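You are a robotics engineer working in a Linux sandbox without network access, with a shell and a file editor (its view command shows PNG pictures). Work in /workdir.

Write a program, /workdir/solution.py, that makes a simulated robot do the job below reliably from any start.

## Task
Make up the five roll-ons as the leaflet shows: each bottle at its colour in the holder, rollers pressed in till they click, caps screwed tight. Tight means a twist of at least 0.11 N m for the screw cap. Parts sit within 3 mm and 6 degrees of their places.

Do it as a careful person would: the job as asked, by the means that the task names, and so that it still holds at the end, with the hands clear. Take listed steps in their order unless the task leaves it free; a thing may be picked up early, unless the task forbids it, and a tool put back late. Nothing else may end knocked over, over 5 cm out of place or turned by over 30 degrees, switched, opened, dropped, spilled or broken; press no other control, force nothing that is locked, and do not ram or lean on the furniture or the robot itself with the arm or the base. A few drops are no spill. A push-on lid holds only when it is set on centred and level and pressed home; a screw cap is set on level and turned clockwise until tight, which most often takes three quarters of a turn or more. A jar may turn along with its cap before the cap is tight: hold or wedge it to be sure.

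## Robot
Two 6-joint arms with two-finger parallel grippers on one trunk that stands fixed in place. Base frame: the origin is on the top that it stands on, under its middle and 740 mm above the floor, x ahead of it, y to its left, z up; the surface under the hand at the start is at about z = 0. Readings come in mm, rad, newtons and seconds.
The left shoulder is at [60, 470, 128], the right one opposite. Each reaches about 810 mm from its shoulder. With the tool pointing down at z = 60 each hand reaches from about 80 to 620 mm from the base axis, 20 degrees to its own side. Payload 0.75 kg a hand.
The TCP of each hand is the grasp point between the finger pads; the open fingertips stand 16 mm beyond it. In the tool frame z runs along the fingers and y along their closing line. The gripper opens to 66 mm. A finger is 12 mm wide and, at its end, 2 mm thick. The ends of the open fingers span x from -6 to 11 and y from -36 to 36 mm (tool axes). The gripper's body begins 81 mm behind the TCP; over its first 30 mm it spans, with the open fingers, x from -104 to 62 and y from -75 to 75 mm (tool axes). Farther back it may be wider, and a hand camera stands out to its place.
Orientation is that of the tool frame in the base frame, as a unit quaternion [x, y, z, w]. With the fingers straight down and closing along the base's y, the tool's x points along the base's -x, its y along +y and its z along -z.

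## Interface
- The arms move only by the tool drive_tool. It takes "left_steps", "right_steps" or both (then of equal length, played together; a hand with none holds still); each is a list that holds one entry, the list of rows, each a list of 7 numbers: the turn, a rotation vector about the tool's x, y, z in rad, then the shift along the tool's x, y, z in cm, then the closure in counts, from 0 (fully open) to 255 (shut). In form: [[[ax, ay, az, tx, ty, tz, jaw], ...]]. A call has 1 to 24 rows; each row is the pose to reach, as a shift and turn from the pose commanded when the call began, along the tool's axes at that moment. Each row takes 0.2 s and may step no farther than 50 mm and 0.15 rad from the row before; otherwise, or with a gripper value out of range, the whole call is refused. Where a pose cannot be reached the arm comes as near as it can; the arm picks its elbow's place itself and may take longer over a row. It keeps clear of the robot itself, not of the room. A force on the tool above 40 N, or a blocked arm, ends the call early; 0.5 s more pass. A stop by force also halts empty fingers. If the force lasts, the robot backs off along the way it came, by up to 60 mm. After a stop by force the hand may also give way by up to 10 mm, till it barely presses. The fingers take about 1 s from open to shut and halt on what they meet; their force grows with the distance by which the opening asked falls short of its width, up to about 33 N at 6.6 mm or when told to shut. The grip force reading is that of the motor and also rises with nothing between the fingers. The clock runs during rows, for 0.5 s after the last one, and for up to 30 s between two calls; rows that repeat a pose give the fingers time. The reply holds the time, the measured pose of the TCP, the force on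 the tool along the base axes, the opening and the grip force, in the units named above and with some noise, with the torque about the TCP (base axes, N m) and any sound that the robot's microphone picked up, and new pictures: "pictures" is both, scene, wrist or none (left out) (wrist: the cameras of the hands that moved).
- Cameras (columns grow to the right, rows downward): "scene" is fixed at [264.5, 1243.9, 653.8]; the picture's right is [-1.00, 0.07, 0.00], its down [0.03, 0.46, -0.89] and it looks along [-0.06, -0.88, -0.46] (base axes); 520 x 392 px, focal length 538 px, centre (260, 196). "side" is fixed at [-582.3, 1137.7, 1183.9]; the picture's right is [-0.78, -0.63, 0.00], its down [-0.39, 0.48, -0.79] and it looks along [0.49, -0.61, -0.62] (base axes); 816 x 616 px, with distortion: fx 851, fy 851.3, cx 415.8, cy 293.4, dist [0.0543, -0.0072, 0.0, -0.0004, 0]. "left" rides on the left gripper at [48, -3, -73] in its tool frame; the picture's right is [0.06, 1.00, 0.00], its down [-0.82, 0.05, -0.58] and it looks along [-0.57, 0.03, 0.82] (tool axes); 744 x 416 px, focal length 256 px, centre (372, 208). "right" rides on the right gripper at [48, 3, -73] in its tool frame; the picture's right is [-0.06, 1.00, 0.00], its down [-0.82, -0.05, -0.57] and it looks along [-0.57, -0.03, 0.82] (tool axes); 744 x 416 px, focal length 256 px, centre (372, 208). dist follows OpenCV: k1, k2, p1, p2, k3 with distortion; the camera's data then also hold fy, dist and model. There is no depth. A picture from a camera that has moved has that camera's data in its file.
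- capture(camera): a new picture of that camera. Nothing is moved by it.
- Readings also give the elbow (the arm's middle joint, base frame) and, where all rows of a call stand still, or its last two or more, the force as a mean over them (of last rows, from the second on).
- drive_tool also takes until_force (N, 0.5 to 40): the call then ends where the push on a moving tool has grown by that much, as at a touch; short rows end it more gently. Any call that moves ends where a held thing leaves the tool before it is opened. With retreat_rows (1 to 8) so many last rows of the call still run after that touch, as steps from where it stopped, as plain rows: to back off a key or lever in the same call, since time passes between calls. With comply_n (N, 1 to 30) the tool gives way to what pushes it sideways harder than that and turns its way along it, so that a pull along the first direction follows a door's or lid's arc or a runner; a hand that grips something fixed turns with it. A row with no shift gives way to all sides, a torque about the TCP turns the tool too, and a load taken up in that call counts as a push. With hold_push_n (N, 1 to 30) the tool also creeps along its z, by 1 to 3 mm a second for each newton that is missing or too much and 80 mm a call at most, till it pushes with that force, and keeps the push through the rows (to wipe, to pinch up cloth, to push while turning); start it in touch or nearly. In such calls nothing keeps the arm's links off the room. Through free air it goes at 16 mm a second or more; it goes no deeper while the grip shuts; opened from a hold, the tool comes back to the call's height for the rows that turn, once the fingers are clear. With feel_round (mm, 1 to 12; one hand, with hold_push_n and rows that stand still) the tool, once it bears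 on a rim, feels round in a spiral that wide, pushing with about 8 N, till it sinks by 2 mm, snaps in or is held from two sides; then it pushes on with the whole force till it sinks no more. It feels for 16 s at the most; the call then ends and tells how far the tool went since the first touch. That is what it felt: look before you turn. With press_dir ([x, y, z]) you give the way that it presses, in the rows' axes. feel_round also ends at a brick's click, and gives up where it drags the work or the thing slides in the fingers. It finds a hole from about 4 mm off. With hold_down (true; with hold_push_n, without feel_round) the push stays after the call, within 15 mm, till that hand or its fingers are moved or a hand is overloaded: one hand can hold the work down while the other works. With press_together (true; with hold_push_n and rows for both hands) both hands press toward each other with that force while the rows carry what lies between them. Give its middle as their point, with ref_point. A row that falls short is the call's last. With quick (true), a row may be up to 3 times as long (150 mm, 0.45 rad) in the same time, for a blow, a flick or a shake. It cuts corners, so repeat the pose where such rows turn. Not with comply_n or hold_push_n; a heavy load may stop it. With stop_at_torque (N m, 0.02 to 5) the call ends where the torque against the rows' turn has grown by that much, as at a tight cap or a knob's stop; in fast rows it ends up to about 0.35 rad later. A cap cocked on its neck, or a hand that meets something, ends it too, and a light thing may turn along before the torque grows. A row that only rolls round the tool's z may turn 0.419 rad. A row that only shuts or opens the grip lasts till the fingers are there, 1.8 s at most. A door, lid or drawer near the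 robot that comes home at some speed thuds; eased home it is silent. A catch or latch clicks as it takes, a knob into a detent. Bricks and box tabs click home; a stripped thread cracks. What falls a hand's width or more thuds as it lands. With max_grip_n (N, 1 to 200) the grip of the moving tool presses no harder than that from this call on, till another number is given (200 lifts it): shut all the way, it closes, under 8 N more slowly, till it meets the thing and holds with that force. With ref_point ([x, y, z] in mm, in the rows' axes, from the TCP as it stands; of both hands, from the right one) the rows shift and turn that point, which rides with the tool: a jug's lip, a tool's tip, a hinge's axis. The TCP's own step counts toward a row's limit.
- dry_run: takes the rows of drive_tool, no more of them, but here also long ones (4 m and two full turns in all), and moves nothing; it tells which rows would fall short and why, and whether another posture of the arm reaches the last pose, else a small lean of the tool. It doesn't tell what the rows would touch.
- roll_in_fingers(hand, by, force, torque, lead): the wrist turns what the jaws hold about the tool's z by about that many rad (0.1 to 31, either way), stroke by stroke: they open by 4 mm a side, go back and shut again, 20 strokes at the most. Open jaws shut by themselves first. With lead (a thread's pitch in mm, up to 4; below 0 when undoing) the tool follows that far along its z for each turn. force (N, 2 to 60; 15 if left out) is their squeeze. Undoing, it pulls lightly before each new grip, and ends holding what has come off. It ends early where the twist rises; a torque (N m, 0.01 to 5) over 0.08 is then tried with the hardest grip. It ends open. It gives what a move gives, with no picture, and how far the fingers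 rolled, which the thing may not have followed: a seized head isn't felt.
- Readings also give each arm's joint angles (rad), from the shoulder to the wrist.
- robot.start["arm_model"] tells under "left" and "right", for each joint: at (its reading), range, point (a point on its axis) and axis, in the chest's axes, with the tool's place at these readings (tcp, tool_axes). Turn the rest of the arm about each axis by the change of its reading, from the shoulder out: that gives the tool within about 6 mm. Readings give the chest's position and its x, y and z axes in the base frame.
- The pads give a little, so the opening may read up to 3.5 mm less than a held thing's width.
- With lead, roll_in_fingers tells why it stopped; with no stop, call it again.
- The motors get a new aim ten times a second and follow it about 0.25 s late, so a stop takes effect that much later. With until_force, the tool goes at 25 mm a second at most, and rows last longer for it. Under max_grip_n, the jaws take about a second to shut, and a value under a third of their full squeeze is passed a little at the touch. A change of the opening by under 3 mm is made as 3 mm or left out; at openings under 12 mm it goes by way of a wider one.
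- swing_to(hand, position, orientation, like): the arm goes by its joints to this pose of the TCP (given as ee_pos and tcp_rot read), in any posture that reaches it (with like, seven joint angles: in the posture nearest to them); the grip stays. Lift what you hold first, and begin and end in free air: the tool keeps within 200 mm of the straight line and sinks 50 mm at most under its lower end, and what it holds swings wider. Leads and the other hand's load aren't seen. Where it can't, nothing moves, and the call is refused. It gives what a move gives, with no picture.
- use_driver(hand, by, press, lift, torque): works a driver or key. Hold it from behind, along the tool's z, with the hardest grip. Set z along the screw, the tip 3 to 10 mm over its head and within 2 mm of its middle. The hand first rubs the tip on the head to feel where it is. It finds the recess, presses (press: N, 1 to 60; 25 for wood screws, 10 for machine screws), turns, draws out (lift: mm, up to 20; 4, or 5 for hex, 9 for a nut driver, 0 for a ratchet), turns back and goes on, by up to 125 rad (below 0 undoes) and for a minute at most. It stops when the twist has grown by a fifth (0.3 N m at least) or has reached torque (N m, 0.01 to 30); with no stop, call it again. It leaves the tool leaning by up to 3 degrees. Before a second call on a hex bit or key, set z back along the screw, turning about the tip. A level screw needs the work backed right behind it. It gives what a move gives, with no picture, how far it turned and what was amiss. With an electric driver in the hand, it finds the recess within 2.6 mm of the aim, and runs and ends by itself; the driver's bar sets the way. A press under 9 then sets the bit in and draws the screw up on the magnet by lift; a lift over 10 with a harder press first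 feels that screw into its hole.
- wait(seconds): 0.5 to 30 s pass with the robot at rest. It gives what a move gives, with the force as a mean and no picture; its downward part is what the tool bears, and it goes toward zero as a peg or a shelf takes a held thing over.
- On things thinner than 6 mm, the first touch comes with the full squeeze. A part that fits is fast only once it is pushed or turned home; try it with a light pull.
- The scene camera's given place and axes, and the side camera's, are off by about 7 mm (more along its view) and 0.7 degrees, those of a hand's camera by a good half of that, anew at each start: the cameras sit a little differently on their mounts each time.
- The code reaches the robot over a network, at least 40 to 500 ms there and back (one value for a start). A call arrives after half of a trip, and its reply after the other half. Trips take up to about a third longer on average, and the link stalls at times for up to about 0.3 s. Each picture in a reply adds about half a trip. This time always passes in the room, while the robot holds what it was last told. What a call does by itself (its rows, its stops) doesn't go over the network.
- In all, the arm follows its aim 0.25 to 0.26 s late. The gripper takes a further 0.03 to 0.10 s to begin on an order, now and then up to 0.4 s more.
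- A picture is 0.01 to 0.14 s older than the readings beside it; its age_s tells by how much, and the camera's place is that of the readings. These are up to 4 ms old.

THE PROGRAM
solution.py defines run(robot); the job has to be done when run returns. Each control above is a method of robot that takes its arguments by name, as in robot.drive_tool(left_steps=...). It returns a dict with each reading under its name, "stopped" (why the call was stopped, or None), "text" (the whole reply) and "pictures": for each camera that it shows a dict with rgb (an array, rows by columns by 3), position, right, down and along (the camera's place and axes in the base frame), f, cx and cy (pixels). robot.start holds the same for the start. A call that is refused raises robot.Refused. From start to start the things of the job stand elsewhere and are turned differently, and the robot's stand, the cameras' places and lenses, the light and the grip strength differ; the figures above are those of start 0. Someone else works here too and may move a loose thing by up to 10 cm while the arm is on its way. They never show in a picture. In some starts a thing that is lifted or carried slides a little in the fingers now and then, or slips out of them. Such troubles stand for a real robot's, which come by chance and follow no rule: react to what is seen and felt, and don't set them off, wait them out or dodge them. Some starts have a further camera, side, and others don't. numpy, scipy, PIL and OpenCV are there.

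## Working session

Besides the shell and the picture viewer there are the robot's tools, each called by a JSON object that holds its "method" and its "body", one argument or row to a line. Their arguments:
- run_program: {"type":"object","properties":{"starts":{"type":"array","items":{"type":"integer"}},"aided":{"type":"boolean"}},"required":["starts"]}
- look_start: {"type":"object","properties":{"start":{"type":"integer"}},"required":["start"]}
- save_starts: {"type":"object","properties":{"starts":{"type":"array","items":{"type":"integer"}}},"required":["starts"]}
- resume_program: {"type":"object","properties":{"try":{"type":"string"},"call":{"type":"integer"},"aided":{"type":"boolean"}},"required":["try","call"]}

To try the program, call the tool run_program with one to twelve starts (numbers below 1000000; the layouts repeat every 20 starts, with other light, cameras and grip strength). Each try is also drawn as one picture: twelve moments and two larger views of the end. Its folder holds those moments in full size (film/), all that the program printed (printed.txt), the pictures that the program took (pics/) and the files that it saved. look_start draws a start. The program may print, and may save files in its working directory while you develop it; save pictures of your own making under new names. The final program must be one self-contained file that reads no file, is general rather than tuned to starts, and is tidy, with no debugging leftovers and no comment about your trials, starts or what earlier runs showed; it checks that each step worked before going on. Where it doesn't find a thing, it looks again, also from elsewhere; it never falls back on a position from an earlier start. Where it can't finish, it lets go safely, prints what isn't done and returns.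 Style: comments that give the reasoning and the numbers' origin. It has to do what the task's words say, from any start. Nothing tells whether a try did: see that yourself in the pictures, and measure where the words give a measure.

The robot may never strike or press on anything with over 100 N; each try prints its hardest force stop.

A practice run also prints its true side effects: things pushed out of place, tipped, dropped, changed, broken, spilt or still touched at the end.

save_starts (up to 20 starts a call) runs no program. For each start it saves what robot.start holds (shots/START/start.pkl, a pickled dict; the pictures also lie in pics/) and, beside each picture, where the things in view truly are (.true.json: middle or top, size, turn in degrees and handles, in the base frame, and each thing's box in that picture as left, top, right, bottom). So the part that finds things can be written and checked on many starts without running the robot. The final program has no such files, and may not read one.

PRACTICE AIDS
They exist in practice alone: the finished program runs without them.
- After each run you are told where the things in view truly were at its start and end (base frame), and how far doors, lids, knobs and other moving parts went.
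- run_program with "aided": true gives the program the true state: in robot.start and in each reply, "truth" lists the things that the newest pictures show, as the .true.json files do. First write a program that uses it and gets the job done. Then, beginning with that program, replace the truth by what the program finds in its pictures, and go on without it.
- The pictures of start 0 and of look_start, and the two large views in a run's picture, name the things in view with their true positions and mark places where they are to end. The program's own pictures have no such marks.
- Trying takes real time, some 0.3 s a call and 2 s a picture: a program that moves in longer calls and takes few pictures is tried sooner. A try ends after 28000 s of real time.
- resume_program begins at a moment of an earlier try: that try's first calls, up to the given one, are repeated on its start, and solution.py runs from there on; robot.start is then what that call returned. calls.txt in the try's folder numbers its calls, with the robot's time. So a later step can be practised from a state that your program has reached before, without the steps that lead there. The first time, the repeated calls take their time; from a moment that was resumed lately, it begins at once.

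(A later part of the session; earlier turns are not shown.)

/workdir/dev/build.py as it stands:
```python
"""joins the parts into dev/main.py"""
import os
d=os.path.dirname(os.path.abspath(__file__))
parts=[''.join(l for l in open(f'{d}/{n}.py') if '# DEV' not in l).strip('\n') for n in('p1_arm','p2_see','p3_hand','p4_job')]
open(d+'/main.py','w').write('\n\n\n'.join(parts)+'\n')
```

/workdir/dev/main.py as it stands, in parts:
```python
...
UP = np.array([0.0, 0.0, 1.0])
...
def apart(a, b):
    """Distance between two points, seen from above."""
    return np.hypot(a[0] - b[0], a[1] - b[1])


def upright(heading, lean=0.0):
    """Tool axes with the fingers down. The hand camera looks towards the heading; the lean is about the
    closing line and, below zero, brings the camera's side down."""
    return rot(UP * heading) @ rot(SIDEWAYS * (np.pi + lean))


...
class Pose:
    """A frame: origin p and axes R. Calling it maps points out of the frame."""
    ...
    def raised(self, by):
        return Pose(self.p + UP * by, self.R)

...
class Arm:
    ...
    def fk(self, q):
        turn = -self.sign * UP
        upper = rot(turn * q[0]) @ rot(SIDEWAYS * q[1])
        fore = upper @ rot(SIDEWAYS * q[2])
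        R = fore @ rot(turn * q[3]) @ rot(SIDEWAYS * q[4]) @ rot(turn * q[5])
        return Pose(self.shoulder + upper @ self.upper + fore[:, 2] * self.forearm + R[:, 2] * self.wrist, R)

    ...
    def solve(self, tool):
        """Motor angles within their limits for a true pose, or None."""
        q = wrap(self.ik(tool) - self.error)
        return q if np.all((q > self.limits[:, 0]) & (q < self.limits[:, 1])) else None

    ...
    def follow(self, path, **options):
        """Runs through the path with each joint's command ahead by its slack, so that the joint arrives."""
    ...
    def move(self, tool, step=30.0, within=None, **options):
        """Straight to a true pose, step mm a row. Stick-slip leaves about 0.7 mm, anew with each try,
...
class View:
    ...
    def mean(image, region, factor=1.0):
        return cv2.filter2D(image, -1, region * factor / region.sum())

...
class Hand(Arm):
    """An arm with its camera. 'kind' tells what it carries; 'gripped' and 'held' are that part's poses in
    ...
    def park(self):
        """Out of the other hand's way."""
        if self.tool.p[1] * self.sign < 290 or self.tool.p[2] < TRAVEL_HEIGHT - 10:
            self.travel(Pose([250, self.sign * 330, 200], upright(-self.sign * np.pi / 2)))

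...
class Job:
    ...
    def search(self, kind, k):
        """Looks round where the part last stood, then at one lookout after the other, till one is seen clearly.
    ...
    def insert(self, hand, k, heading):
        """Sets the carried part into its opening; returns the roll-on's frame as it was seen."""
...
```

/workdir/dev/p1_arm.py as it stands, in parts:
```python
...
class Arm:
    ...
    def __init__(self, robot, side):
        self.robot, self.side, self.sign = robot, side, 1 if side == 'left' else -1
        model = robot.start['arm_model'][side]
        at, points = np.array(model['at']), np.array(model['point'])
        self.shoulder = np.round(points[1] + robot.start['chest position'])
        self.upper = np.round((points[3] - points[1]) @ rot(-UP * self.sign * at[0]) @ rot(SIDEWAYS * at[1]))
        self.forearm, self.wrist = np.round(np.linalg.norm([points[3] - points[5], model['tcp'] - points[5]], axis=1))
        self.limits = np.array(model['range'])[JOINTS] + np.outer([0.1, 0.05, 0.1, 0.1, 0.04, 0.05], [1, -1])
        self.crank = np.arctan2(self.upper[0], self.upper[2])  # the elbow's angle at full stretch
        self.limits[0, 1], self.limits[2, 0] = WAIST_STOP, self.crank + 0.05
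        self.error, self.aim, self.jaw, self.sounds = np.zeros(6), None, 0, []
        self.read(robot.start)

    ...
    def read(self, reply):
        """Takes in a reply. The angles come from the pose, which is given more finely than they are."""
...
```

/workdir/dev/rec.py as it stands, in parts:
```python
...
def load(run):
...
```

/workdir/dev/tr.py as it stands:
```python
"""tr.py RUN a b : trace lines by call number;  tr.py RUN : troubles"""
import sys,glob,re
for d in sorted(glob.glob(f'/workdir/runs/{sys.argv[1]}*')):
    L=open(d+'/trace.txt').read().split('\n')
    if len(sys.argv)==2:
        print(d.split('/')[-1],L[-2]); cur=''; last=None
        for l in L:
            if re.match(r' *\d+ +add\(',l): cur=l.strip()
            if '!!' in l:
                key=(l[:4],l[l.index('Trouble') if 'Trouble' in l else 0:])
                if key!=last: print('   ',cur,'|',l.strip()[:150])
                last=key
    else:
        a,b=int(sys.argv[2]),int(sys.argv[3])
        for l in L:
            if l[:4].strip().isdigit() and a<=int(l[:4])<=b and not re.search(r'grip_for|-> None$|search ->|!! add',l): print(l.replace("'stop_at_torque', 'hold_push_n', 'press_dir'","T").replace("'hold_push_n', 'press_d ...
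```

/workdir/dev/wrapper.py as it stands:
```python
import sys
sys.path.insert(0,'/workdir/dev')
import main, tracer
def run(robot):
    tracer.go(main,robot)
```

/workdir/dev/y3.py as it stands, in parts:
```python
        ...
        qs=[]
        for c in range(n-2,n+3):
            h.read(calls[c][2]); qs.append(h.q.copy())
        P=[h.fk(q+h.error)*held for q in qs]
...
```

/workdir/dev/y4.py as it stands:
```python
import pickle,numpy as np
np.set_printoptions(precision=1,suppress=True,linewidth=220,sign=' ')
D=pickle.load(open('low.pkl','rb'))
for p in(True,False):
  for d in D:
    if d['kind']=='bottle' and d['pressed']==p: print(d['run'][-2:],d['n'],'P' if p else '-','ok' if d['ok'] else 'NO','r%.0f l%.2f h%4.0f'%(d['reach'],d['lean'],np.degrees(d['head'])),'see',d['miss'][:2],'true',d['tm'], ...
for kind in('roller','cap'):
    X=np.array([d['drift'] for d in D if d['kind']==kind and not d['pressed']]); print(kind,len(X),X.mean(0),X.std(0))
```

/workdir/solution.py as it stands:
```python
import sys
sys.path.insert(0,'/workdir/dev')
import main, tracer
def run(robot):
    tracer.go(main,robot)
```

```bash
cd /workdir/dev; sed -i 's/self.crank + 0.05$/self.crank + 0.15/' p1_arm.py; python build.py; sed -i 's/for c in range(n-2,n+3):/for c in (n-2,n-1,n-1,n+1):/; s/h.read(calls\[c\]\[2\]); qs/h.read(calls[c if calls[c][0]!="capture" else c-1][2]); qs/' y3.py; python y3.py 027; python y4.py
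```

```text
46 114 P ok r444 l-0.01 h  54 see [ 0.5 -0.5] true [-0.6 -0.7  4.   0.   1. ] drift [ 0.8  0.2 -6.5]
46 206 P ok r542 l-0.01 h  61 see [ 0.1 -0.7] true [-0.5 -0.6  5.   1.   0. ] drift [ 2.1  1.1 -6. ]
49 90 P ok r439 l-0.02 h 151 see [-0.3 -0.2] true [ 0.   0.3  6.  -1.   1. ] drift [ 1.1  0.5 -7.9]
49 128 P NO r471 l-0.01 h 145 see [-0.4  0.3] true [-0.8  1.   5.   0.   0. ] drift [ 2.  -0.  -6.5]
49 144 P NO r471 l0.00 h 145 see [-0.2 -0. ] true [ 0.1  0.5  5.   0.   0. ] drift [ 4.1  0.  -4.9]
49 164 P ok r471 l0.01 h 145 see [ 0.2 -0.1] true [ 0.1  0.5  4.   0.   0. ] drift [ 4.1 -0.3 -4.7]
49 214 P ok r507 l-0.00 h 140 see [-0.5  0.3] true [ 0.2  0.7  3.  -1.   1. ] drift [ 2.7 -0.2 -2.5]
49 257 P ok r545 l-0.01 h 135 see [-0.1  0.1] true [ 0.5 -0.5  3.  -1.   1. ] drift [-0.5  0.8 -5.3]
51 113 P ok r499 l-0.01 h -66 see [ 0.7  0. ] true [-0.3  0.1  5.   0.   0. ] drift [ 0.2  1.2 -7.3]
52 73 P ok r479 l-0.01 h   2 see [-0.4  0.7] true [-0.9  1.4  4.   0.   1. ] drift [ 1.9  0.1 -5.5]
52 124 P NO r480 l-0.01 h  -5 see [-0.7  0.2] true [-1.3  0.5  4.   0.   0. ] drift [ 1.9  0.6 -6.1]
52 144 P NO r481 l-0.00 h  -5 see [ 0.2  0.2] true [-0.3  0.1  7.   0.   9. ] drift [ 3.  -0.  -7.9]
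52 272 P NO r506 l-0.01 h 161 see [ 0.1 -0. ] true [ 0.8  0.2  6.   0.   1. ] drift [ 1.1  0.9 -7.6]
52 298 P NO r506 l-0.00 h 161 see [ 0.7  0.5] true [ 0.6  1.6  4.   0.   7. ] drift [ 0.7 -0.4 -6.2]
52 320 P NO r505 l0.00 h 162 see [-0.4 -0.4] true [-0.6  0.   1.   0.  16. ] drift [ 2.6 -0.3 -6.7]
53 159 P ok r485 l-0.01 h-164 see [-0.7  0.2] true [ 0.7  0.1  4.   0.   2. ] drift [ 0.3 -0.5 -5.5]
54 86 P ok r429 l-0.01 h  12 see [ 0.2 -0.1] true [ 0.3  0.2  6.   0.   1. ] drift [ 1.7 -0.1 -7.9]
54 146 P ok r421 l-0.02 h   4 see [ 0.6 -0. ] true [ 0.   0.1  5.   0.   1. ] drift [ 1.4  1.6 -6.5]
55 156 P NO r410 l-0.01 h -59 see [ 0.3 -0.2] true [-0.5 -0.1  5.   0.   1. ] drift [ 0.6  1.  -7.3]
55 181 P ok r410 l-0.03 h -60 see [ 0.3  0.1] true [-0.2  0.9  5.   0.   0. ] drift [ -1.1  -0.5 -12.5]
55 264 P ok r315 l-0.31 h -49 see [-0.1  0.3] true [ 0.2  0.6  3.   1.   0. ] drift [ 2.1 -1.4 -5.2]
56 55 P ok r505 l-0.01 h -52 see [ 0.1  0.5] true [-0.   1.1  4.   0.   1. ] drift [ 1.1  0.1 -6.8]
56 211 P ok r382 l-0.00 h -36 see [-0.7 -0.1] true [-1.2  1.3  6.   0.   1. ] drift [ 4.  -0.1 -7.2]
57 196 P ok r461 l-0.01 h  77 see [-0.6  0.2] true [-1.1 -0.2  5.   0.   1. ] drift [ 1.7 -0.2 -6.7]
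40 45 - ok r275 l-0.21 h -40 see [ 0.2 -0.4] true [ 0.3 -0.4  3.  -1.   1. ] drift [  0.5  -0.3 -12.5]
40 157 - ok r363 l-0.00 h 126 see [ 0.2  0.1] true [ 0.7 -1.2  5.   0.   1. ] drift [ 0.4  0.4 -7.4]
40 247 - ok r462 l-0.01 h 117 see [ 0.3 -0.4] true [-0.3 -0.2  5.   1.   1. ] drift [ 0.3  1.  -9.2]
46 77 - ok r398 l-0.02 h  49 see [ 0.3  0.4] true [-1.  -0.5  5.   2.   1. ] drift [ -0.4   0.3 -11.4]
46 166 - ok r492 l-0.02 h  58 see [-0.1  0.1] true [-1.  -0.4  5.  -1.   0. ] drift [ -0.4   0.9 -12.9]
46 274 - ok r430 l-0.01 h -69 see [ 0.   0.5] true [ 0.9 -0.1  4.  -5.   0. ] drift [-0.   0.6 -9. ]
47 48 - ok r307 l-0.02 h  58 see [-0.3 -0.4] true [-0.3 -0.7  6.  -2.   0. ] drift [ -0.3   0.8 -13.8]
47 107 - ok r358 l0.01 h  63 see [-0.6 -0.2] true [ 0.3  0.   3.   0.   1. ] drift [  0.9   0.3 -11.2]
47 155 - ok r411 l-0.01 h  67 see [ 0.2  0.2] true [ 0.9 -1.4  7.   1.   0. ] drift [ 0.8  1.5 -9.3]
47 189 - ok r464 l-0.01 h  69 see [-0.5 -0.5] true [ 0.1 -1.   5.   1.   1. ] drift [ 0.2  0.6 -9.2]
47 220 - ok r519 l-0.01 h  72 see [ 0.   0.2] true [-0.3  0.2  5.  -1.   0. ] drift [ 0.8 -0.7 -8.7]
49 46 - ok r416 l-0.01 h 158 see [ 0.2 -0.7] true [ 0.9 -0.2  5.  -1.   1. ] drift [ -0.4   0.2 -15. ]
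50 60 - ok r383 l-0.01 h   8 see [-0.2 -0.6] true [ 0.1 -1.1  5.   0.   1. ] drift [  0.1   0.6 -13.1]
50 118 - ok r394 l-0.00 h  16 see [-0.1  0.4] true [ 0.3  0.7  5.   0.   1. ] drift [  0.   -0.3 -10.6]
50 150 - ok r414 l-0.01 h  24 see [ 0.1 -0.3] true [-0.7 -0.6  6.   0.   0. ] drift [ 1.  -0.1 -9.5]
50 183 - ok r441 l-0.01 h  31 see [ 0.  -0.7] true [-0.9 -1.1  5.   0.   1. ] drift [ 1.3  0.8 -8.9]
50 229 - ok r472 l-0.01 h  37 see [-0.  -0.2] true [-0.7 -0.8  4.   0.   1. ] drift [ 1.6  0.5 -9.6]
51 67 - ok r553 l-0.01 h -68 see [ 0.9 -0.5] true [ 0.1  0.2  5.   1.   1. ] drift [ -0.    0.2 -10.8]
51 151 - ok r447 l-0.02 h -63 see [ 0.8  0.2] true [ 0.6  0.4  6.   1.   1. ] drift [ -0.2   0.3 -10.3]
51 199 - ok r396 l-0.01 h -59 see [ 0.3  0.7] true [ 0.2  0.3  5.   1.   1. ] drift [  0.8  -0.3 -10.7]
51 232 - ok r348 l-0.01 h -53 see [-0.3 -0. ] true [ 0.5 -1.2  3.   0.   0. ] drift [  0.9  -0.4 -10.2]
52 229 - ok r489 l-0.02 h -12 see [-0.3  0.3] true [-1.3  0.5  5.   0.   1. ] drift [ 1.1  0.3 -7.5]
52 387 - ok r508 l-0.01 h 162 see [ 0.8 -0.1] true [ 1.6 -0.4  5.   0.   1. ] drift [ -2.9  -0.4 -15.6]
52 441 - ok r526 l-0.01 h 156 see [-0.8 -0.1] true [-0.  -0.7  6.  -1.   1. ] drift [ 0.9  1.1 -8.7]
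53 117 - ok r461 l-0.13 h  49 see [ 0.4 -0. ] true [-0.5  0.4  5.   0.   0. ] drift [ -0.1  -0.9 -11.6]
53 197 - ok r472 l0.00 h  10 see [ 0.3 -0.4] true [-0.5 -0.4  7.   0.   1. ] drift [ 1.4 -0.1 -8.5]
53 237 - ok r464 l-0.01 h   2 see [-0.4 -0.3] true [-1.3  0.2  4.   0.   1. ] drift [ 1.9 -0.5 -5.9]
54 55 - ok r445 l-0.10 h -71 see [-0.7 -0.1] true [-0.4  0.6  4.   1.   0. ] drift [  0.9  -0.2 -12.6]
54 198 - ok r420 l-0.01 h  -4 see [-0.2  0.1] true [ 0.3  0.9  3.   2.   0. ] drift [ -0.6  -0.7 -12.6]
54 236 - ok r428 l-0.00 h -12 see [ 0.1  0.6] true [ 0.1 -0.5  5.   0.   1. ] drift [  1.   -0.5 -11. ]
55 49 - ok r514 l-0.00 h -66 see [ 0.4 -0. ] true [-0.1 -0.1  5.   0.   1. ] drift [ 0.2  0.1 -8. ]
55 119 - ok r462 l-0.01 h -63 see [-0.5 -0.2] true [-0.6  0.6  4.   0.   0. ] drift [ 0.8  0.5 -7.3]
55 227 - ok r362 l-0.12 h -55 see [ 0.4  0. ] true [-0.1  0.2  5.   0.   0. ] drift [  0.4  -0.7 -12.2]
56 133 - ok r462 l-0.01 h -48 see [ 0.2 -0.3] true [-0.5  0.5  4.   0.   1. ] drift [  1.   -0.  -10.1]
56 173 - ok r419 l-0.01 h -42 see [-0.2  0.4] true [-1.3  1.2  5.   1.   1. ] drift [  1.4  -0.8 -10.1]
56 251 - ok r352 l-0.07 h-119 see [-0.5 -0.1] true [-0.6  0.1  3.   0.   1. ] drift [  1.1   0.1 -12.4]
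57 45 - ok r295 l-0.01 h  70 see [ 0.3  0.2] true [ 0.2  0.3  5.   0.   1. ] drift [ -0.3  -0.4 -13.4]
57 110 - ok r350 l-0.01 h  73 see [-0.   0.3] true [-0.1  0.5  5.   0.   1. ] drift [  0.6   0.2 -12.2]
57 150 - ok r405 l-0.01 h  75 see [-0.6  0.4] true [-0.4  0.6  4.   0.   1. ] drift [ 0.  -0.6 -9.4]
57 242 - ok r518 l-0.01 h  79 see [ 0.2  0.9] true [-0.5  1.6  4.   0.   1. ] drift [  0.4  -0.8 -11.6]
roller 0 nan nan
cap 0 nan nan/workdir/dev/y4.py:8: RuntimeWarning: Mean of empty slice.
  X=np.array([d['drift'] for d in D if d['kind']==kind and not d['pressed']]); print(kind,len(X),X.mean(0),X.std(0))
numpy/_core/_methods.py:144: RuntimeWarning: invalid value encountered in scalar divide
  ret = ret.dtype.type(ret / rcount)
numpy/_core/_methods.py:222: RuntimeWarning: Degrees of freedom <= 0 for slice
  ret = _var(a, axis=axis, dtype=dtype, out=out, ddof=ddof,
numpy/_core/_methods.py:180: RuntimeWarning: invalid value encountered in divide
  arrmean = um.true_divide(arrmean, div, out=arrmean,
numpy/_core/_methods.py:214: RuntimeWarning: invalid value encountered in scalar divide
  ret = ret.dtype.type(ret / rcount)
```

```bash
cd /workdir/dev; cat > e1.py <<'E'
import sys,pickle
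sys.path.insert(0,'/workdir/dev')
from main import *
def run(robot):
    h=Hand(robot,'left'); r=Hand(robot,'right'); r.park(); out=[]; rng=np.random.default_rng(0)
    foot=lambda: h.tool(UP*46)
    for trial in range(12):
        a=rng.uniform(-1.2,-0.9); R=rng.uniform(380,530); p=np.array([60+R*np.cos(a),470+R*np.sin(a),175.])
        tool=Pose(p,upright(a+rng.uniform(-1.2,1.2))); rad=np.array([np.cos(a),np.sin(a),0]); B=np.array([rad,np.cross(UP,rad),UP]); target=tool(UP*46)
        def note(name,n):
            out.append((name,trial,n,B@(foot()-target)))
        for s in('A','A2','B','C'):
            h.move(Pose(p+UP*20+rng.normal(0,2,3),tool.R)); n=0
            if s in('A','A2'):
                for n in range(6):
                    h.move(tool,15)
                    if apart(foot(),target)<0.7 and abs(foot()[2]-target[2])<2: break
            if s=='B':
                aim=tool
                for n in range(6):
                    if n: h.move(aim.raised(14))
                    h.move(aim,5)
                    if apart(foot(),target)<0.7: break
                    aim=Pose(aim.p-0.7*(foot()-target),aim.R)
            if s=='C':
                for z in(12,8,4,0): h.move(tool.raised(z))
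            note(s+' hover',n)
            z0=foot()[2]
            h.move(tool.raised(-6) if s in('A','C') else h.tool.raised(-6),4); note(s+' 6',foot()[2]-z0)
            h.move(tool.raised(-12) if s in('A','C') else h.tool.raised(-6),4); note(s+' 12',foot()[2]-z0)
    pickle.dump(out,open('e.pkl','wb'))
E
cp e1.py ../solution.py; cat > e1s.py <<'E'
import pickle,glob,sys,numpy as np
np.set_printoptions(precision=2,suppress=True,linewidth=220,sign=' ')
for d in sorted(glob.glob(f'/workdir/runs/{sys.argv[1]}*')):
    D=pickle.load(open(d+'/e.pkl','rb')); print(d)
    for name in dict.fromkeys(x[0] for x in D):
        X=np.array([x[3] for x in D if x[0]==name]); print('%-9s'%name,'n %5.1f'%np.mean([x[2] for x in D if x[0]==name]),'mean',X.mean(0),'std',X.std(0),'out %.2f'%np.mean(abs(X[:,:2]).max(1)>1.2))
E
```

```text
(no output)
```

{"method": "run_program", "body": {
  "starts": [49,52]
}}

```text
start 49: the program ran to its end; ended at 412 s after 404 calls; force stops 0; side effects: none; picture: runs/028_start49/film.png
truly, at the start (base frame, mm): capping holder middle [296.0, 54.0, 16.0], turned -5.0 degrees; red scent bottle middle [344.0, 275.0, 40.0], turned -80.0 degrees; yellow scent bottle middle [333.0, 338.0, 40.0], turned -80.0 degrees; green scent bottle middle [286.0, 232.0, 40.0], turned -80.0 degrees; blue scent bottle middle [355.0, 212.0, 40.0], turned -80.0 degrees; purple scent bottle middle [276.0, 296.0, 40.0], turned -80.0 degrees; ball roller middle [335.0, -206.0, 24.0], turned -104.0 degrees; screw cap middle [395.0, -221.0, 21.0], turned -104.0 degrees; ball roller middle [323.0, -253.0, 24.0], turned -104.0 degrees; screw cap middle [383.0, -268.0, 21.0], turned -104.0 degrees; ball roller middle [311.0, -299.0, 24.0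], turned -104.0 degrees; screw cap middle [371.0, -314.0, 21.0], turned -104.0 degrees; ball roller middle [300.0, -346.0, 24.0], turned -104.0 degrees; screw cap middle [360.0, -361.0, 21.0], turned -104.0 degrees; ball roller middle [288.0, -392.0, 24.0], turned -104.0 degrees; screw cap middle [348.0, -407.0, 21.0], turned -104.0 degrees
truly, at the end (base frame, mm): capping holder middle [296.0, 54.0, 16.0], turned -5.0 degrees; red scent bottle middle [344.0, 275.0, 40.0], turned -80.0 degrees; yellow scent bottle middle [333.0, 338.0, 40.0], turned -80.0 degrees; green scent bottle middle [286.0, 232.0, 40.0], turned -80.0 degrees; blue scent bottle middle [355.0, 212.0, 40.0], turned -80.0 degrees; purple scent bottle middle [276.0, 296.0, 40.0], turned -80.0 degrees; ball roller middle [335.0, -206.0, 24.0], turned -104.0 degrees; screw cap middle [395.0, -221.0, 21.0], turned -104.0 degrees; ball roller middle [323.0, -253.0, 24.0], turned -104.0 degrees; screw cap middle [383.0, -268.0, 21.0], turned -104.0 degrees; ball roller middle [311.0, -299.0, 24.0], turned -104.0 degrees; screw cap middle [371.0, -314.0, 21.0], turned -104.0 degrees; ball roller middle [300.0, -346.0, 24.0], turned -104.0 degrees; screw cap middle [360.0, -361.0, 21.0], turned -104.0 degrees; ball roller middle [288.0, -392.0, 24.0], turned -104.0 degrees; screw cap middle [348.0, -407.0, 21.0], turned -104.0 degrees

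start 52: the program ran to its end; ended at 420 s after 389 calls; force stops 0; side effects: none; picture: runs/028_start52/film.png
truly, at the start (base frame, mm): capping holder middle [304.0, 41.0, 16.0], turned 18.0 degrees; red scent bottle middle [347.0, 378.0, 40.0], turned -57.0 degrees; yellow scent bottle middle [312.0, 432.0, 40.0], turned -57.0 degrees; green scent bottle middle [311.0, 316.0, 40.0], turned -57.0 degrees; blue scent bottle middle [383.0, 325.0, 40.0], turned -57.0 degrees; purple scent bottle middle [276.0, 370.0, 40.0], turned -57.0 degrees; ball roller middle [346.0, -154.0, 24.0], turned -100.0 degrees; screw cap middle [407.0, -164.0, 21.0], turned -100.0 degrees; ball roller middle [338.0, -201.0, 24.0], turned -100.0 degrees; screw cap middle [399.0, -211.0, 21.0], turned -100.0 degrees; ball roller middle [330.0, -248.0, 24.0], turned -100.0 degrees; screw cap middle [391.0, -259.0, 21.0], turned -100.0 degrees; ball roller middle [322.0, -296.0, 24.0], turned -100.0 degrees; screw cap middle [383.0, -306.0, 21.0], turned -100.0 degrees; ball roller middle [314.0, -343.0, 24.0], turned -100.0 degrees; screw cap middle [375.0, -353.0, 21.0], turned -100.0 degrees
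truly, at the end (base frame, mm): capping holder middle [304.0, 41.0, 16.0], turned 18.0 degrees; red scent bottle middle [347.0, 378.0, 40.0], turned -57.0 degrees; yellow scent bottle middle [312.0, 432.0, 40.0], turned -57.0 degrees; green scent bottle middle [311.0, 316.0, 40.0], turned -57.0 degrees; blue scent bottle middle [383.0, 325.0, 40.0], turned -57.0 degrees; purple scent bottle middle [276.0, 370.0, 40.0], turned -57.0 degrees; ball roller middle [346.0, -154.0, 24.0], turned -100.0 degrees; screw cap middle [407.0, -164.0, 21.0], turned -100.0 degrees; ball roller middle [338.0, -201.0, 24.0], turned -100.0 degrees; screw cap middle [399.0, -211.0, 21.0], turned -100.0 degrees; ball roller middle [330.0, -248.0, 24.0], turned -100.0 degrees; screw cap middle [391.0, -259.0, 21.0], turned -100.0 degrees; ball roller middle [322.0, -296.0, 24.0], turned -100.0 degrees; screw cap middle [383.0, -306.0, 21.0], turned -100.0 degrees; ball roller middle [314.0, -343.0, 24.0], turned -100.0 degrees; screw cap middle [375.0, -353.0, 21.0], turned -100.0 degrees
```

```bash
cd /workdir/dev; cp wrapper.py ../solution.py; python e1s.py 028
```

```text
/workdir/runs/028_start49
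A hover   n   3.4 mean [-0.17  0.1  -0.06] std [ 0.52  0.57  0.94] out 0.17
A 6       n  -5.0 mean [ 0.79 -0.52 -5.03] std [ 1.16  0.9   1.76] out 0.67
A 12      n -11.7 mean [ -0.16   0.06 -11.72] std [ 1.07  0.82  0.94] out 0.33
A2 hover  n   3.4 mean [ 0.01  0.17 -0.59] std [ 0.42  0.5   0.95] out 0.00
A2 6      n  -5.0 mean [ 0.69  0.33 -5.62] std [ 1.17  0.71  2.18] out 0.50
A2 12     n -11.2 mean [  0.46   0.43 -11.78] std [ 1.89  0.66  2.81] out 0.67
B hover   n   3.9 mean [ 0.32  0.32  0.49] std [ 0.87  0.55  1.97] out 0.33
B 6       n  -6.5 mean [ 0.43  0.42 -5.99] std [ 0.89  0.67  2.58] out 0.25
B 12      n -13.4 mean [  0.3    0.53 -12.95] std [ 1.09  0.64  2.54] out 0.50
C hover   n   0.0 mean [-0.51 -0.26  0.24] std [ 0.71  0.52  1.17] out 0.25
C 6       n  -6.2 mean [-0.04  0.11 -5.97] std [ 0.64  0.65  1.29] out 0.08
C 12      n -13.1 mean [ -0.19  -0.08 -12.87] std [ 0.72  0.77  1.14] out 0.25
/workdir/runs/028_start52
A hover   n   4.0 mean [ 0.46 -0.21 -0.02] std [ 1.04  0.42  1.2 ] out 0.33
A 6       n  -5.0 mean [ 0.84 -0.09 -5.01] std [ 1.76  0.54  2.25] out 0.50
A 12      n -12.1 mean [ -0.04   0.27 -12.08] std [ 0.91  0.65  1.4 ] out 0.25
A2 hover  n   2.8 mean [ 0.34  0.04  0.14] std [ 0.67  0.32  1.37] out 0.08
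A2 6      n  -4.6 mean [ 0.8  -0.35 -4.48] std [ 1.39  0.64  2.72] out 0.50
A2 12     n -11.1 mean [  0.53  -0.33 -10.98] std [ 1.64  0.67  2.32] out 0.50
B hover   n   3.2 mean [ 0.06 -0.01  1.43] std [ 0.43  0.87  1.88] out 0.25
B 6       n  -6.3 mean [ 0.3   0.09 -4.9 ] std [ 0.47  0.84  1.88] out 0.17
B 12      n -12.9 mean [  0.16   0.16 -11.5 ] std [ 0.61  0.97  2.02] out 0.33
C hover   n   0.0 mean [-0.17  0.   -0.97] std [ 0.76  0.5   1.59] out 0.17
C 6       n  -6.0 mean [-0.45 -0.21 -6.95] std [ 0.84  0.84  1.22] out 0.33
C 12      n -12.2 mean [ -0.84   0.15 -13.22] std [ 0.83  0.71  0.94] out 0.33
```

```bash
cd /workdir/dev; cat > e2.py <<'E'
import sys,pickle
sys.path.insert(0,'/workdir/dev')
from main import *
def step(h,tool,dead=None,mono=False):
    goal=h.solve(tool)
    if dead is not None:
        goal=np.where(np.abs(goal-h.q)<dead,h.q,goal)
    if mono:
        lead=np.sign(h.aim-h.q); goal=np.where((np.sign(goal-h.q)!=lead)&(np.abs(goal-h.q)<0.003),h.q,goal)
    h.follow([goal])
def run(robot):
    h=Hand(robot,'left'); r=Hand(robot,'right'); r.park(); out=[]; rng=np.random.default_rng(0)
    foot=lambda: h.tool(UP*46)
    for trial in range(12):
        a=rng.uniform(-1.2,-0.9); R=rng.uniform(380,530); p=np.array([60+R*np.cos(a),470+R*np.sin(a),150.])
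        tool=Pose(p,upright(a+rng.uniform(-1.2,1.2))); rad=np.array([np.cos(a),np.sin(a),0]); B=np.array([rad,np.cross(UP,rad),UP]); target=tool(UP*46)
        for s,dz,o in(('4',4,{}),('2.5',2.5,{}),('4dead',4,dict(dead=0.0017)),('4mono',4,dict(mono=True)),('7',7,{})):
            h.move(Pose(p+UP*(5*dz+12)+rng.normal(0,2,3),tool.R))
            for i in range(5,-3,-1):
                step(h,tool.raised(i*dz),**o); out.append((s,trial,i,B@(foot()-target)-UP*i*dz,h.q-h.solve(tool.raised(i*dz))))
    pickle.dump(out,open('e.pkl','wb'))
E
cp e2.py ../solution.py; cat > e2s.py <<'E'
import pickle,glob,sys,numpy as np
np.set_printoptions(precision=2,suppress=True,linewidth=220,sign=' ')
for d in sorted(glob.glob(f'/workdir/runs/{sys.argv[1]}*')):
    D=pickle.load(open(d+'/e.pkl','rb')); print(d)
    for name in dict.fromkeys(x[0] for x in D):
        A=np.array([x[3] for x in D if x[0]==name]).reshape(12,8,3); Q=np.array([x[4] for x in D if x[0]==name and x[2]<2])
        X=A[:,4:].reshape(-1,3); P=A[:,3:-1].reshape(-1,3); g=np.hypot(*P[:,:2].T)<0.8
        print('%-6s'%name,'rms by step',np.sqrt((A[:,:,:2]**2).sum(2).mean(0)),'mean',X.mean(0),'std',X.std(0),'out %.2f'%np.mean(abs(X[:,:2]).max(1)>1.2),'gated %.2f (%.2f)'%(np.mean(abs(X[g,:2]).max(1)>1.2),g.mean()),(Q.std(0)*1e3).round(1))
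E
```

```text
(no output)
```

{"method": "run_program", "body": {
  "starts": [49,52]
}}

```text
start 49: the program ran to its end; ended at 486 s after 540 calls; force stops 0; side effects: none; picture: runs/029_start49/film.png
truly, at the start (base frame, mm): capping holder middle [296.0, 54.0, 16.0], turned -5.0 degrees; red scent bottle middle [344.0, 275.0, 40.0], turned -80.0 degrees; yellow scent bottle middle [333.0, 338.0, 40.0], turned -80.0 degrees; green scent bottle middle [286.0, 232.0, 40.0], turned -80.0 degrees; blue scent bottle middle [355.0, 212.0, 40.0], turned -80.0 degrees; purple scent bottle middle [276.0, 296.0, 40.0], turned -80.0 degrees; ball roller middle [335.0, -206.0, 24.0], turned -104.0 degrees; screw cap middle [395.0, -221.0, 21.0], turned -104.0 degrees; ball roller middle [323.0, -253.0, 24.0], turned -104.0 degrees; screw cap middle [383.0, -268.0, 21.0], turned -104.0 degrees; ball roller middle [311.0, -299.0, 24.0], turned -104.0 degrees; screw cap middle [371.0, -314.0, 21.0], turned -104.0 degrees; ball roller middle [300.0, -346.0, 24.0], turned -104.0 degrees; screw cap middle [360.0, -361.0, 21.0], turned -104.0 degrees; ball roller middle [288.0, -392.0, 24.0], turned -104.0 degrees; screw cap middle [348.0, -407.0, 21.0], turned -104.0 degrees
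truly, at the end (base frame, mm): capping holder middle [296.0, 54.0, 16.0], turned -5.0 degrees; red scent bottle middle [344.0, 275.0, 40.0], turned -80.0 degrees; yellow scent bottle middle [333.0, 338.0, 40.0], turned -80.0 degrees; green scent bottle middle [286.0, 232.0, 40.0], turned -80.0 degrees; blue scent bottle middle [355.0, 212.0, 40.0], turned -80.0 degrees; purple scent bottle middle [276.0, 296.0, 40.0], turned -80.0 degrees; ball roller middle [335.0, -206.0, 24.0], turned -104.0 degrees; screw cap middle [395.0, -221.0, 21.0], turned -104.0 degrees; ball roller middle [323.0, -253.0, 24.0], turned -104.0 degrees; screw cap middle [383.0, -268.0, 21.0], turned -104.0 degrees; ball roller middle [311.0, -299.0, 24.0], turned -104.0 degrees; screw cap middle [371.0, -314.0, 21.0], turned -104.0 degrees; ball roller middle [300.0, -346.0, 24.0], turned -104.0 degrees; screw cap middle [360.0, -361.0, 21.0], turned -104.0 degrees; ball roller middle [288.0, -392.0, 24.0], turned -104.0 degrees; screw cap middle [348.0, -407.0, 21.0], turned -104.0 degrees

start 52: the program ran to its end; ended at 520 s after 541 calls; force stops 0; side effects: none; picture: runs/029_start52/film.png
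truly, at the start (base frame, mm): capping holder middle [304.0, 41.0, 16.0], turned 18.0 degrees; red scent bottle middle [347.0, 378.0, 40.0], turned -57.0 degrees; yellow scent bottle middle [312.0, 432.0, 40.0], turned -57.0 degrees; green scent bottle middle [311.0, 316.0, 40.0], turned -57.0 degrees; blue scent bottle middle [383.0, 325.0, 40.0], turned -57.0 degrees; purple scent bottle middle [276.0, 370.0, 40.0], turned -57.0 degrees; ball roller middle [346.0, -154.0, 24.0], turned -100.0 degrees; screw cap middle [407.0, -164.0, 21.0], turned -100.0 degrees; ball roller middle [338.0, -201.0, 24.0], turned -100.0 degrees; screw cap middle [399.0, -211.0, 21.0], turned -100.0 degrees; ball roller middle [330.0, -248.0, 24.0], turned -100.0 degrees; screw cap middle [391.0, -259.0, 21.0], turned -100.0 degrees; ball roller middle [322.0, -296.0, 24.0], turned -100.0 degrees; screw cap middle [383.0, -306.0, 21.0], turned -100.0 degrees; ball roller middle [314.0, -343.0, 24.0], turned -100.0 degrees; screw cap middle [375.0, -353.0, 21.0], turned -100.0 degrees
truly, at the end (base frame, mm): capping holder middle [304.0, 41.0, 16.0], turned 18.0 degrees; red scent bottle middle [347.0, 378.0, 40.0], turned -57.0 degrees; yellow scent bottle middle [312.0, 432.0, 40.0], turned -57.0 degrees; green scent bottle middle [311.0, 316.0, 40.0], turned -57.0 degrees; blue scent bottle middle [383.0, 325.0, 40.0], turned -57.0 degrees; purple scent bottle middle [276.0, 370.0, 40.0], turned -57.0 degrees; ball roller middle [346.0, -154.0, 24.0], turned -100.0 degrees; screw cap middle [407.0, -164.0, 21.0], turned -100.0 degrees; ball roller middle [338.0, -201.0, 24.0], turned -100.0 degrees; screw cap middle [399.0, -211.0, 21.0], turned -100.0 degrees; ball roller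 middle [330.0, -248.0, 24.0], turned -100.0 degrees; screw cap middle [391.0, -259.0, 21.0], turned -100.0 degrees; ball roller middle [322.0, -296.0, 24.0], turned -100.0 degrees; screw cap middle [383.0, -306.0, 21.0], turned -100.0 degrees; ball roller middle [314.0, -343.0, 24.0], turned -100.0 degrees; screw cap middle [375.0, -353.0, 21.0], turned -100.0 degrees
```

```bash
cd /workdir/dev; cp wrapper.py ../solution.py; python e2s.py 029
```

```text
/workdir/runs/029_start49
4      rms by step [ 2.16  1.54  1.7   1.21  1.6   1.19  0.98  1.31] mean [-0.54 -0.19 -0.67] std [ 0.81  0.82  2.1 ] out 0.44 gated 0.73 (0.23) [ 1.8  3.5  5.9  2.4  5.9  2.9]
2.5    rms by step [ 2.36  1.03  1.26  0.79  0.93  1.46  1.47  1.35] mean [-0.42  0.   -0.9 ] std [ 1.11  0.58  1.5 ] out 0.23 gated 0.24 (0.52) [ 1.2  3.3  7.   2.1  6.4  2.2]
4dead  rms by step [ 1.98  1.15  0.78  1.13  1.16  1.64  1.47  1.16] mean [-0.63 -0.16 -0.96] std [ 0.88  0.83  1.7 ] out 0.38 gated 0.17 (0.38) [ 1.8  2.9  6.9  1.9  5.8  3. ]
4mono  rms by step [ 1.97  1.68  1.57  1.39  1.11  1.55  1.44  1.65] mean [-0.25  0.02 -1.17] std [ 0.78  1.2   1.71] out 0.44 gated 0.20 (0.31) [ 2.5  3.3  4.5  2.8  4.1  2.8]
7      rms by step [ 1.5   1.71  1.14  1.15  1.41  1.45  1.73  1.67] mean [-0.52 -0.   -1.  ] std [ 1.25  0.79  2.46] out 0.33 gated 0.27 (0.46) [ 1.7  4.3  9.   2.1  6.4  3.4]
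/workdir/runs/029_start52
4      rms by step [ 2.31  1.43  1.14  1.62  1.27  1.48  1.45  1.04] mean [-0.69  0.01 -0.85] std [ 0.84  0.74  1.4 ] out 0.29 gated 0.29 (0.29) [ 1.3  3.2  4.8  2.5  4.1  2.7]
2.5    rms by step [ 2.09  1.38  0.99  1.39  1.08  1.31  0.99  1.22] mean [-0.26 -0.02 -0.84] std [ 0.84  0.74  1.24] out 0.19 gated 0.17 (0.50) [ 1.9  2.2  5.3  2.7  5.4  2.6]
4dead  rms by step [ 1.97  1.14  1.09  1.18  1.21  1.13  1.31  1.28] mean [-0.51 -0.18 -1.04] std [ 0.8   0.76  1.09] out 0.27 gated 0.40 (0.31) [ 1.5  2.5  4.5  2.5  4.3  2.9]
4mono  rms by step [ 1.76  1.57  1.1   1.62  1.71  1.26  1.38  1.53] mean [-0.41  0.05 -0.7 ] std [ 0.89  1.11  1.69] out 0.44 gated 0.00 (0.27) [ 2.2  4.3  5.9  2.8  5.3  2.5]
7      rms by step [ 2.33  1.23  1.26  1.25  1.21  1.58  1.04  1.39] mean [-0.63  0.14 -0.58] std [ 0.89  0.74  1.59] out 0.35 gated 0.20 (0.42) [ 1.9  3.8  6.1  2.9  5.5  3.2]
```

```bash
cd /workdir/dev; cat > e3.py <<'E'
import sys,pickle
sys.path.insert(0,'/workdir/dev')
from main import *
def step(h,tool,gain=1.0,dead=0.0,joints=(1,3,4)):
    f=lambda q:h.fk(q+h.error)(UP*46)
    J=np.array([(f(h.q+np.eye(6)[j]*1e-4)-f(h.q))/1e-4 for j in joints]).T
    e=tool(UP*46)-f(h.q); e[:2]*=gain
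    d=np.linalg.solve(J,e); d[abs(d)<dead]=0
    goal=h.q.copy(); goal[list(joints)]+=d
    h.follow([goal])
def run(robot):
    h=Hand(robot,'left'); r=Hand(robot,'right'); r.park(); out=[]; rng=np.random.default_rng(0)
    foot=lambda: h.tool(UP*46)
    for trial in range(12):
        a=rng.uniform(-1.2,-0.9); R=rng.uniform(380,530); p=np.array([60+R*np.cos(a),470+R*np.sin(a),150.])
        tool=Pose(p,upright(a+rng.uniform(-1.2,1.2))); rad=np.array([np.cos(a),np.sin(a),0]); B=np.array([rad,np.cross(UP,rad),UP]); target=tool(UP*46)
        for s,dz,o in(('4',4,{}),('2.5',2.5,{}),('3dead',3,dict(dead=0.0017)),('3g.6',3,dict(gain=0.6)),('1',1,{})):
            h.move(Pose(p+UP*(5*dz+12)+rng.normal(0,2,3),tool.R)); h.move(tool.raised(5*dz+4))
            for i in range(5,-3,-1):
                step(h,tool.raised(i*dz),**o); out.append((s,trial,i,B@(foot()-target)-UP*i*dz,h.q-h.solve(tool.raised(i*dz))))
    pickle.dump(out,open('e.pkl','wb'))
E
cp e3.py ../solution.py
```

```text
(no output)
```

{"method": "run_program", "body": {
  "starts": [49,52]
}}

```text
start 49: the program ran to its end; ended at 534 s after 600 calls; force stops 0; side effects: none; picture: runs/030_start49/film.png
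truly, at the start (base frame, mm): capping holder middle [296.0, 54.0, 16.0], turned -5.0 degrees; red scent bottle middle [344.0, 275.0, 40.0], turned -80.0 degrees; yellow scent bottle middle [333.0, 338.0, 40.0], turned -80.0 degrees; green scent bottle middle [286.0, 232.0, 40.0], turned -80.0 degrees; blue scent bottle middle [355.0, 212.0, 40.0], turned -80.0 degrees; purple scent bottle middle [276.0, 296.0, 40.0], turned -80.0 degrees; ball roller middle [335.0, -206.0, 24.0], turned -104.0 degrees; screw cap middle [395.0, -221.0, 21.0], turned -104.0 degrees; ball roller middle [323.0, -253.0, 24.0], turned -104.0 degrees; screw cap middle [383.0, -268.0, 21.0], turned -104.0 degrees; ball roller middle [311.0, -299.0, 24.0], turned -104.0 degrees; screw cap middle [371.0, -314.0, 21.0], turned -104.0 degrees; ball roller middle [300.0, -346.0, 24.0], turned -104.0 degrees; screw cap middle [360.0, -361.0, 21.0], turned -104.0 degrees; ball roller middle [288.0, -392.0, 24.0], turned -104.0 degrees; screw cap middle [348.0, -407.0, 21.0], turned -104.0 degrees
truly, at the end (base frame, mm): capping holder middle [296.0, 54.0, 16.0], turned -5.0 degrees; red scent bottle middle [344.0, 275.0, 40.0], turned -80.0 degrees; yellow scent bottle middle [333.0, 338.0, 40.0], turned -80.0 degrees; green scent bottle middle [286.0, 232.0, 40.0], turned -80.0 degrees; blue scent bottle middle [355.0, 212.0, 40.0], turned -80.0 degrees; purple scent bottle middle [276.0, 296.0, 40.0], turned -80.0 degrees; ball roller middle [335.0, -206.0, 24.0], turned -104.0 degrees; screw cap middle [395.0, -221.0, 21.0], turned -104.0 degrees; ball roller middle [323.0, -253.0, 24.0], turned -104.0 degrees; screw cap middle [383.0, -268.0, 21.0], turned -104.0 degrees; ball roller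 middle [311.0, -299.0, 24.0], turned -104.0 degrees; screw cap middle [371.0, -314.0, 21.0], turned -104.0 degrees; ball roller middle [300.0, -346.0, 24.0], turned -104.0 degrees; screw cap middle [360.0, -361.0, 21.0], turned -104.0 degrees; ball roller middle [288.0, -392.0, 24.0], turned -104.0 degrees; screw cap middle [348.0, -407.0, 21.0], turned -104.0 degrees

start 52: the program ran to its end; ended at 574 s after 601 calls; force stops 0; side effects: none; picture: runs/030_start52/film.png
truly, at the start (base frame, mm): capping holder middle [304.0, 41.0, 16.0], turned 18.0 degrees; red scent bottle middle [347.0, 378.0, 40.0], turned -57.0 degrees; yellow scent bottle middle [312.0, 432.0, 40.0], turned -57.0 degrees; green scent bottle middle [311.0, 316.0, 40.0], turned -57.0 degrees; blue scent bottle middle [383.0, 325.0, 40.0], turned -57.0 degrees; purple scent bottle middle [276.0, 370.0, 40.0], turned -57.0 degrees; ball roller middle [346.0, -154.0, 24.0], turned -100.0 degrees; screw cap middle [407.0, -164.0, 21.0], turned -100.0 degrees; ball roller middle [338.0, -201.0, 24.0], turned -100.0 degrees; screw cap middle [399.0, -211.0, 21.0], turned -100.0 degrees; ball roller middle [330.0, -248.0, 24.0], turned -100.0 degrees; screw cap middle [391.0, -259.0, 21.0], turned -100.0 degrees; ball roller middle [322.0, -296.0, 24.0], turned -100.0 degrees; screw cap middle [383.0, -306.0, 21.0], turned -100.0 degrees; ball roller middle [314.0, -343.0, 24.0], turned -100.0 degrees; screw cap middle [375.0, -353.0, 21.0], turned -100.0 degrees
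truly, at the end (base frame, mm): capping holder middle [304.0, 41.0, 16.0], turned 18.0 degrees; red scent bottle middle [347.0, 378.0, 40.0], turned -57.0 degrees; yellow scent bottle middle [312.0, 432.0, 40.0], turned -57.0 degrees; green scent bottle middle [311.0, 316.0, 40.0], turned -57.0 degrees; blue scent bottle middle [383.0, 325.0, 40.0], turned -57.0 degrees; purple scent bottle middle [276.0, 370.0, 40.0], turned -57.0 degrees; ball roller middle [346.0, -154.0, 24.0], turned -100.0 degrees; screw cap middle [407.0, -164.0, 21.0], turned -100.0 degrees; ball roller middle [338.0, -201.0, 24.0], turned -100.0 degrees; screw cap middle [399.0, -211.0, 21.0], turned -100.0 degrees; ball roller middle [330.0, -248.0, 24.0], turned -100.0 degrees; screw cap middle [391.0, -259.0, 21.0], turned -100.0 degrees; ball roller middle [322.0, -296.0, 24.0], turned -100.0 degrees; screw cap middle [383.0, -306.0, 21.0], turned -100.0 degrees; ball roller middle [314.0, -343.0, 24.0], turned -100.0 degrees; screw cap middle [375.0, -353.0, 21.0], turned -100.0 degrees
```

```bash
cd /workdir/dev; cp wrapper.py ../solution.py; python e2s.py 030
```

```text
/workdir/runs/030_start49
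4      rms by step [ 1.2   1.03  0.82  1.1   1.1   0.95  1.04  1.46] mean [ 0.02 -0.1  -1.7 ] std [ 1.05  0.46  1.41] out 0.19 gated 0.19 (0.44) [  3.2  14.4  28.8   6.3  20.3   7.4]
2.5    rms by step [ 1.45  1.02  0.87  1.41  1.16  0.85  1.11  1.03] mean [-0.23  0.01 -1.08] std [ 0.89  0.5   1.36] out 0.21 gated 0.25 (0.42) [  2.4   7.7  13.5   5.3  11.4   5.2]
3dead  rms by step [ 1.65  1.03  1.    0.95  0.91  1.19  1.29  0.85] mean [-0.18  0.04 -1.24] std [ 0.96  0.45  1.55] out 0.21 gated 0.23 (0.54) [  2.6  11.9  20.6   5.1  15.9   3.3]
3g.6   rms by step [ 1.27  1.53  1.18  1.22  0.85  1.05  1.07  1.11] mean [-0.25  0.03 -1.5 ] std [ 0.9   0.42  1.33] out 0.25 gated 0.14 (0.60) [  3.7   9.5  18.    7.2  13.3   4.1]
1      rms by step [ 1.22  1.28  0.99  1.04  0.9   0.85  1.04  0.9 ] mean [-0.12 -0.09 -0.54] std [ 0.7   0.58  0.88] out 0.12 gated 0.17 (0.48) [ 3.3  4.8  9.2  6.3  7.6  4.6]
/workdir/runs/030_start52
4      rms by step [ 1.09  1.18  1.14  1.52  0.85  0.98  1.18  1.09] mean [-0.06 -0.1  -1.71] std [ 0.88  0.53  1.28] out 0.19 gated 0.35 (0.35) [  2.   17.   31.8   4.5  23.2   8.1]
2.5    rms by step [ 1.26  1.14  1.31  1.28  1.11  1.2   1.1   1.17] mean [-0.01 -0.09 -1.39] std [ 1.04  0.47  1.29] out 0.27 gated 0.33 (0.44) [  1.7   7.7  11.6   3.8  12.1   3.1]
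3dead  rms by step [ 1.16  1.19  0.79  1.23  1.5   1.11  0.87  0.98] mean [ 0.12 -0.03 -1.05] std [ 1.05  0.43  1.2 ] out 0.25 gated 0.23 (0.54) [  2.2   9.   15.7   4.7  13.1   3.3]
3g.6   rms by step [ 0.94  0.89  1.01  0.95  0.92  1.13  1.01  0.85] mean [-0.15  0.21 -1.28] std [ 0.77  0.55  1.45] out 0.23 gated 0.19 (0.54) [  1.8   8.2  15.1   3.6  11.7   3.4]
1      rms by step [ 0.99  1.23  1.27  0.96  1.07  0.99  1.64  1.2 ] mean [-0.02 -0.02 -0.32] std [ 1.12  0.56  1.  ] out 0.29 gated 0.17 (0.48) [  2.1   5.9  10.7   3.9   9.7   4.2]
```

```bash
cd /workdir/dev; cat > y5.py <<'E'
import glob,re,sys,collections,numpy as np
np.set_printoptions(precision=2,suppress=True,linewidth=220,sign=' ')
R=collections.defaultdict(list); S=collections.defaultdict(list); N=collections.Counter()
for d in sorted(glob.glob(f'/workdir/runs/{sys.argv[1]}*')):
    L=open(d+'/trace.txt').read().split('\n'); cur=None
    for l in L:
        if re.search(r' offer\(',l): cur=[]; held=None
        m=re.search(r'see_held.*held<(\S+) (\S+) (\S+) .*s(\S+) n',l)
        if m: held=np.array(m.groups(),float)
        m=re.search(r'see_base\((\w+),.*-> (None|<(\S+) (\S+) (\S+))',l)
        if m and cur is not None:
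            kind=m[1]; S[kind].append(held[3]); N[kind,min(len(cur),2),m[2]=='None']+=1
            cur.append(None if m[2]=='None' else np.r_[np.array(m.groups()[2:],float),held[:3]])
        if 'offer ->' in l:
            low=[c for c in cur[2:] if c is not None]
            if low and cur[1] is not None: R[kind,22].append(cur[1]-low[-1])
            if low and cur[0] is not None: R[kind,99].append(cur[0]-low[-1])
            if len(low)>1: R[kind,4].append(low[0]-low[-1])
            cur=None
for k in sorted(R): X=np.array(R[k]); print(k,len(X),X.mean(0),1.25*abs(X-X.mean(0)).mean(0))
for k in S: print(k,np.percentile(S[k],[0,2,5,10,50]))
print(sorted(N.items()))
E
python y5.py 027; python tr.py 027_start53 258 266; python tr.py 027_start55 600 608
```

```text
('bottle', 4) 44 [-0.   -0.05 -0.04  0.1   0.02  0.03] [ 0.3   0.32  0.36  0.27  0.08  0.25]
('bottle', 22) 67 [-0.04  0.03  0.22 -0.1  -0.02  0.  ] [ 0.32  0.23  0.36  0.13  0.12  0.16]
('bottle', 99) 67 [-0.19  0.17 -0.45 -0.19 -0.02  0.1 ] [ 0.6   0.51  0.4   0.17  0.18  0.25]
('cap', 4) 7 [ 0.47  0.27  0.01  0.    0.    0.01] [ 1.22  0.35  0.23  0.04  0.04  0.06]
('cap', 22) 33 [ 0.16  0.03 -0.02  0.02 -0.01 -0.02] [ 0.48  0.31  0.3   0.08  0.03  0.06]
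('cap', 99) 33 [ 0.2  -0.18 -0.18  0.   -0.01  0.05] [ 0.57  0.41  0.44  0.08  0.06  0.18]
('roller', 4) 28 [-0.13 -0.01 -0.17  0.04  0.01 -0.08] [ 0.36  0.4   0.29  0.16  0.03  0.47]
('roller', 22) 48 [ 0.02  0.16 -0.19 -0.02  0.01  0.09] [ 0.33  0.41  0.47  0.26  0.06  0.73]
('roller', 99) 48 [-0.07 -0.15 -0.21 -0.01 -0.02  0.04] [ 0.5   0.57  0.8   0.3   0.1   0.87]
bottle [ 0.26  0.31  0.62  0.65  0.73]
roller [ 0.51  0.56  0.61  0.65  0.81]
cap [ 0.3   0.66  0.89  0.92  0.94]
[(('bottle', 0, False), 68), (('bottle', 1, False), 67), (('bottle', 1, True), 1), (('bottle', 2, False), 144), (('bottle', 2, True), 2), (('cap', 0, False), 46), (('cap', 1, False), 45), (('cap', 1, True), 1), (('cap', 2, False), 41), (('cap', 2, True), 26), (('roller', 0, False), 48), (('roller', 1, False), 48), (('roller', 2, False), 87)]
 260    close_on(L,bottle,<305.3 429.7 4.0 y65 s0.77 n154>) -> gap 31.1 held <0.8 0.0 47.9 y-180>
 260  offer(L,4,-0.95)
 263   see_held(L) -> <359.6 113.4 123.0 y-54 t1> held<0.3 -0.2 49.4 y180 s0.77 n117>
 263   see_base(bottle,4,<359.7 112.3 8.0 y35>) -> <359.8 112.2 7.3 y35>
 265   see_held(L) -> <359.9 111.5 52.5 y-55> held<0.3 -0.4 49.4 y180 s0.77 n116>
 265   !! offer Trouble('the purple place is not where it was')
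 265 clear_hands()
 602    close_on(R,cap,<289.3 -109.0 3.6 y-0 s0.85 n165>) -> gap 27.9 held <-0.9 0.0 28.4 y-180>
 602  offer(R,1,4.03)
 605   see_held(R) -> <244.1 47.4 149.6 y-130> held<-1.4 -0.2 29.5 y180 s0.92 n126>
 605   see_base(cap,1,<243.5 46.1 8.0 y141>) -> <243.5 48.6 8.2 y140 s0.92 n71>
 607   see_held(R) -> <244.5 50.8 109.3 y-129> held<-1.3 -0.2 29.5 y-180 s0.93 n127>
 607   !! offer Trouble('the yellow place is not where it was')
 607 clear_hands()
```

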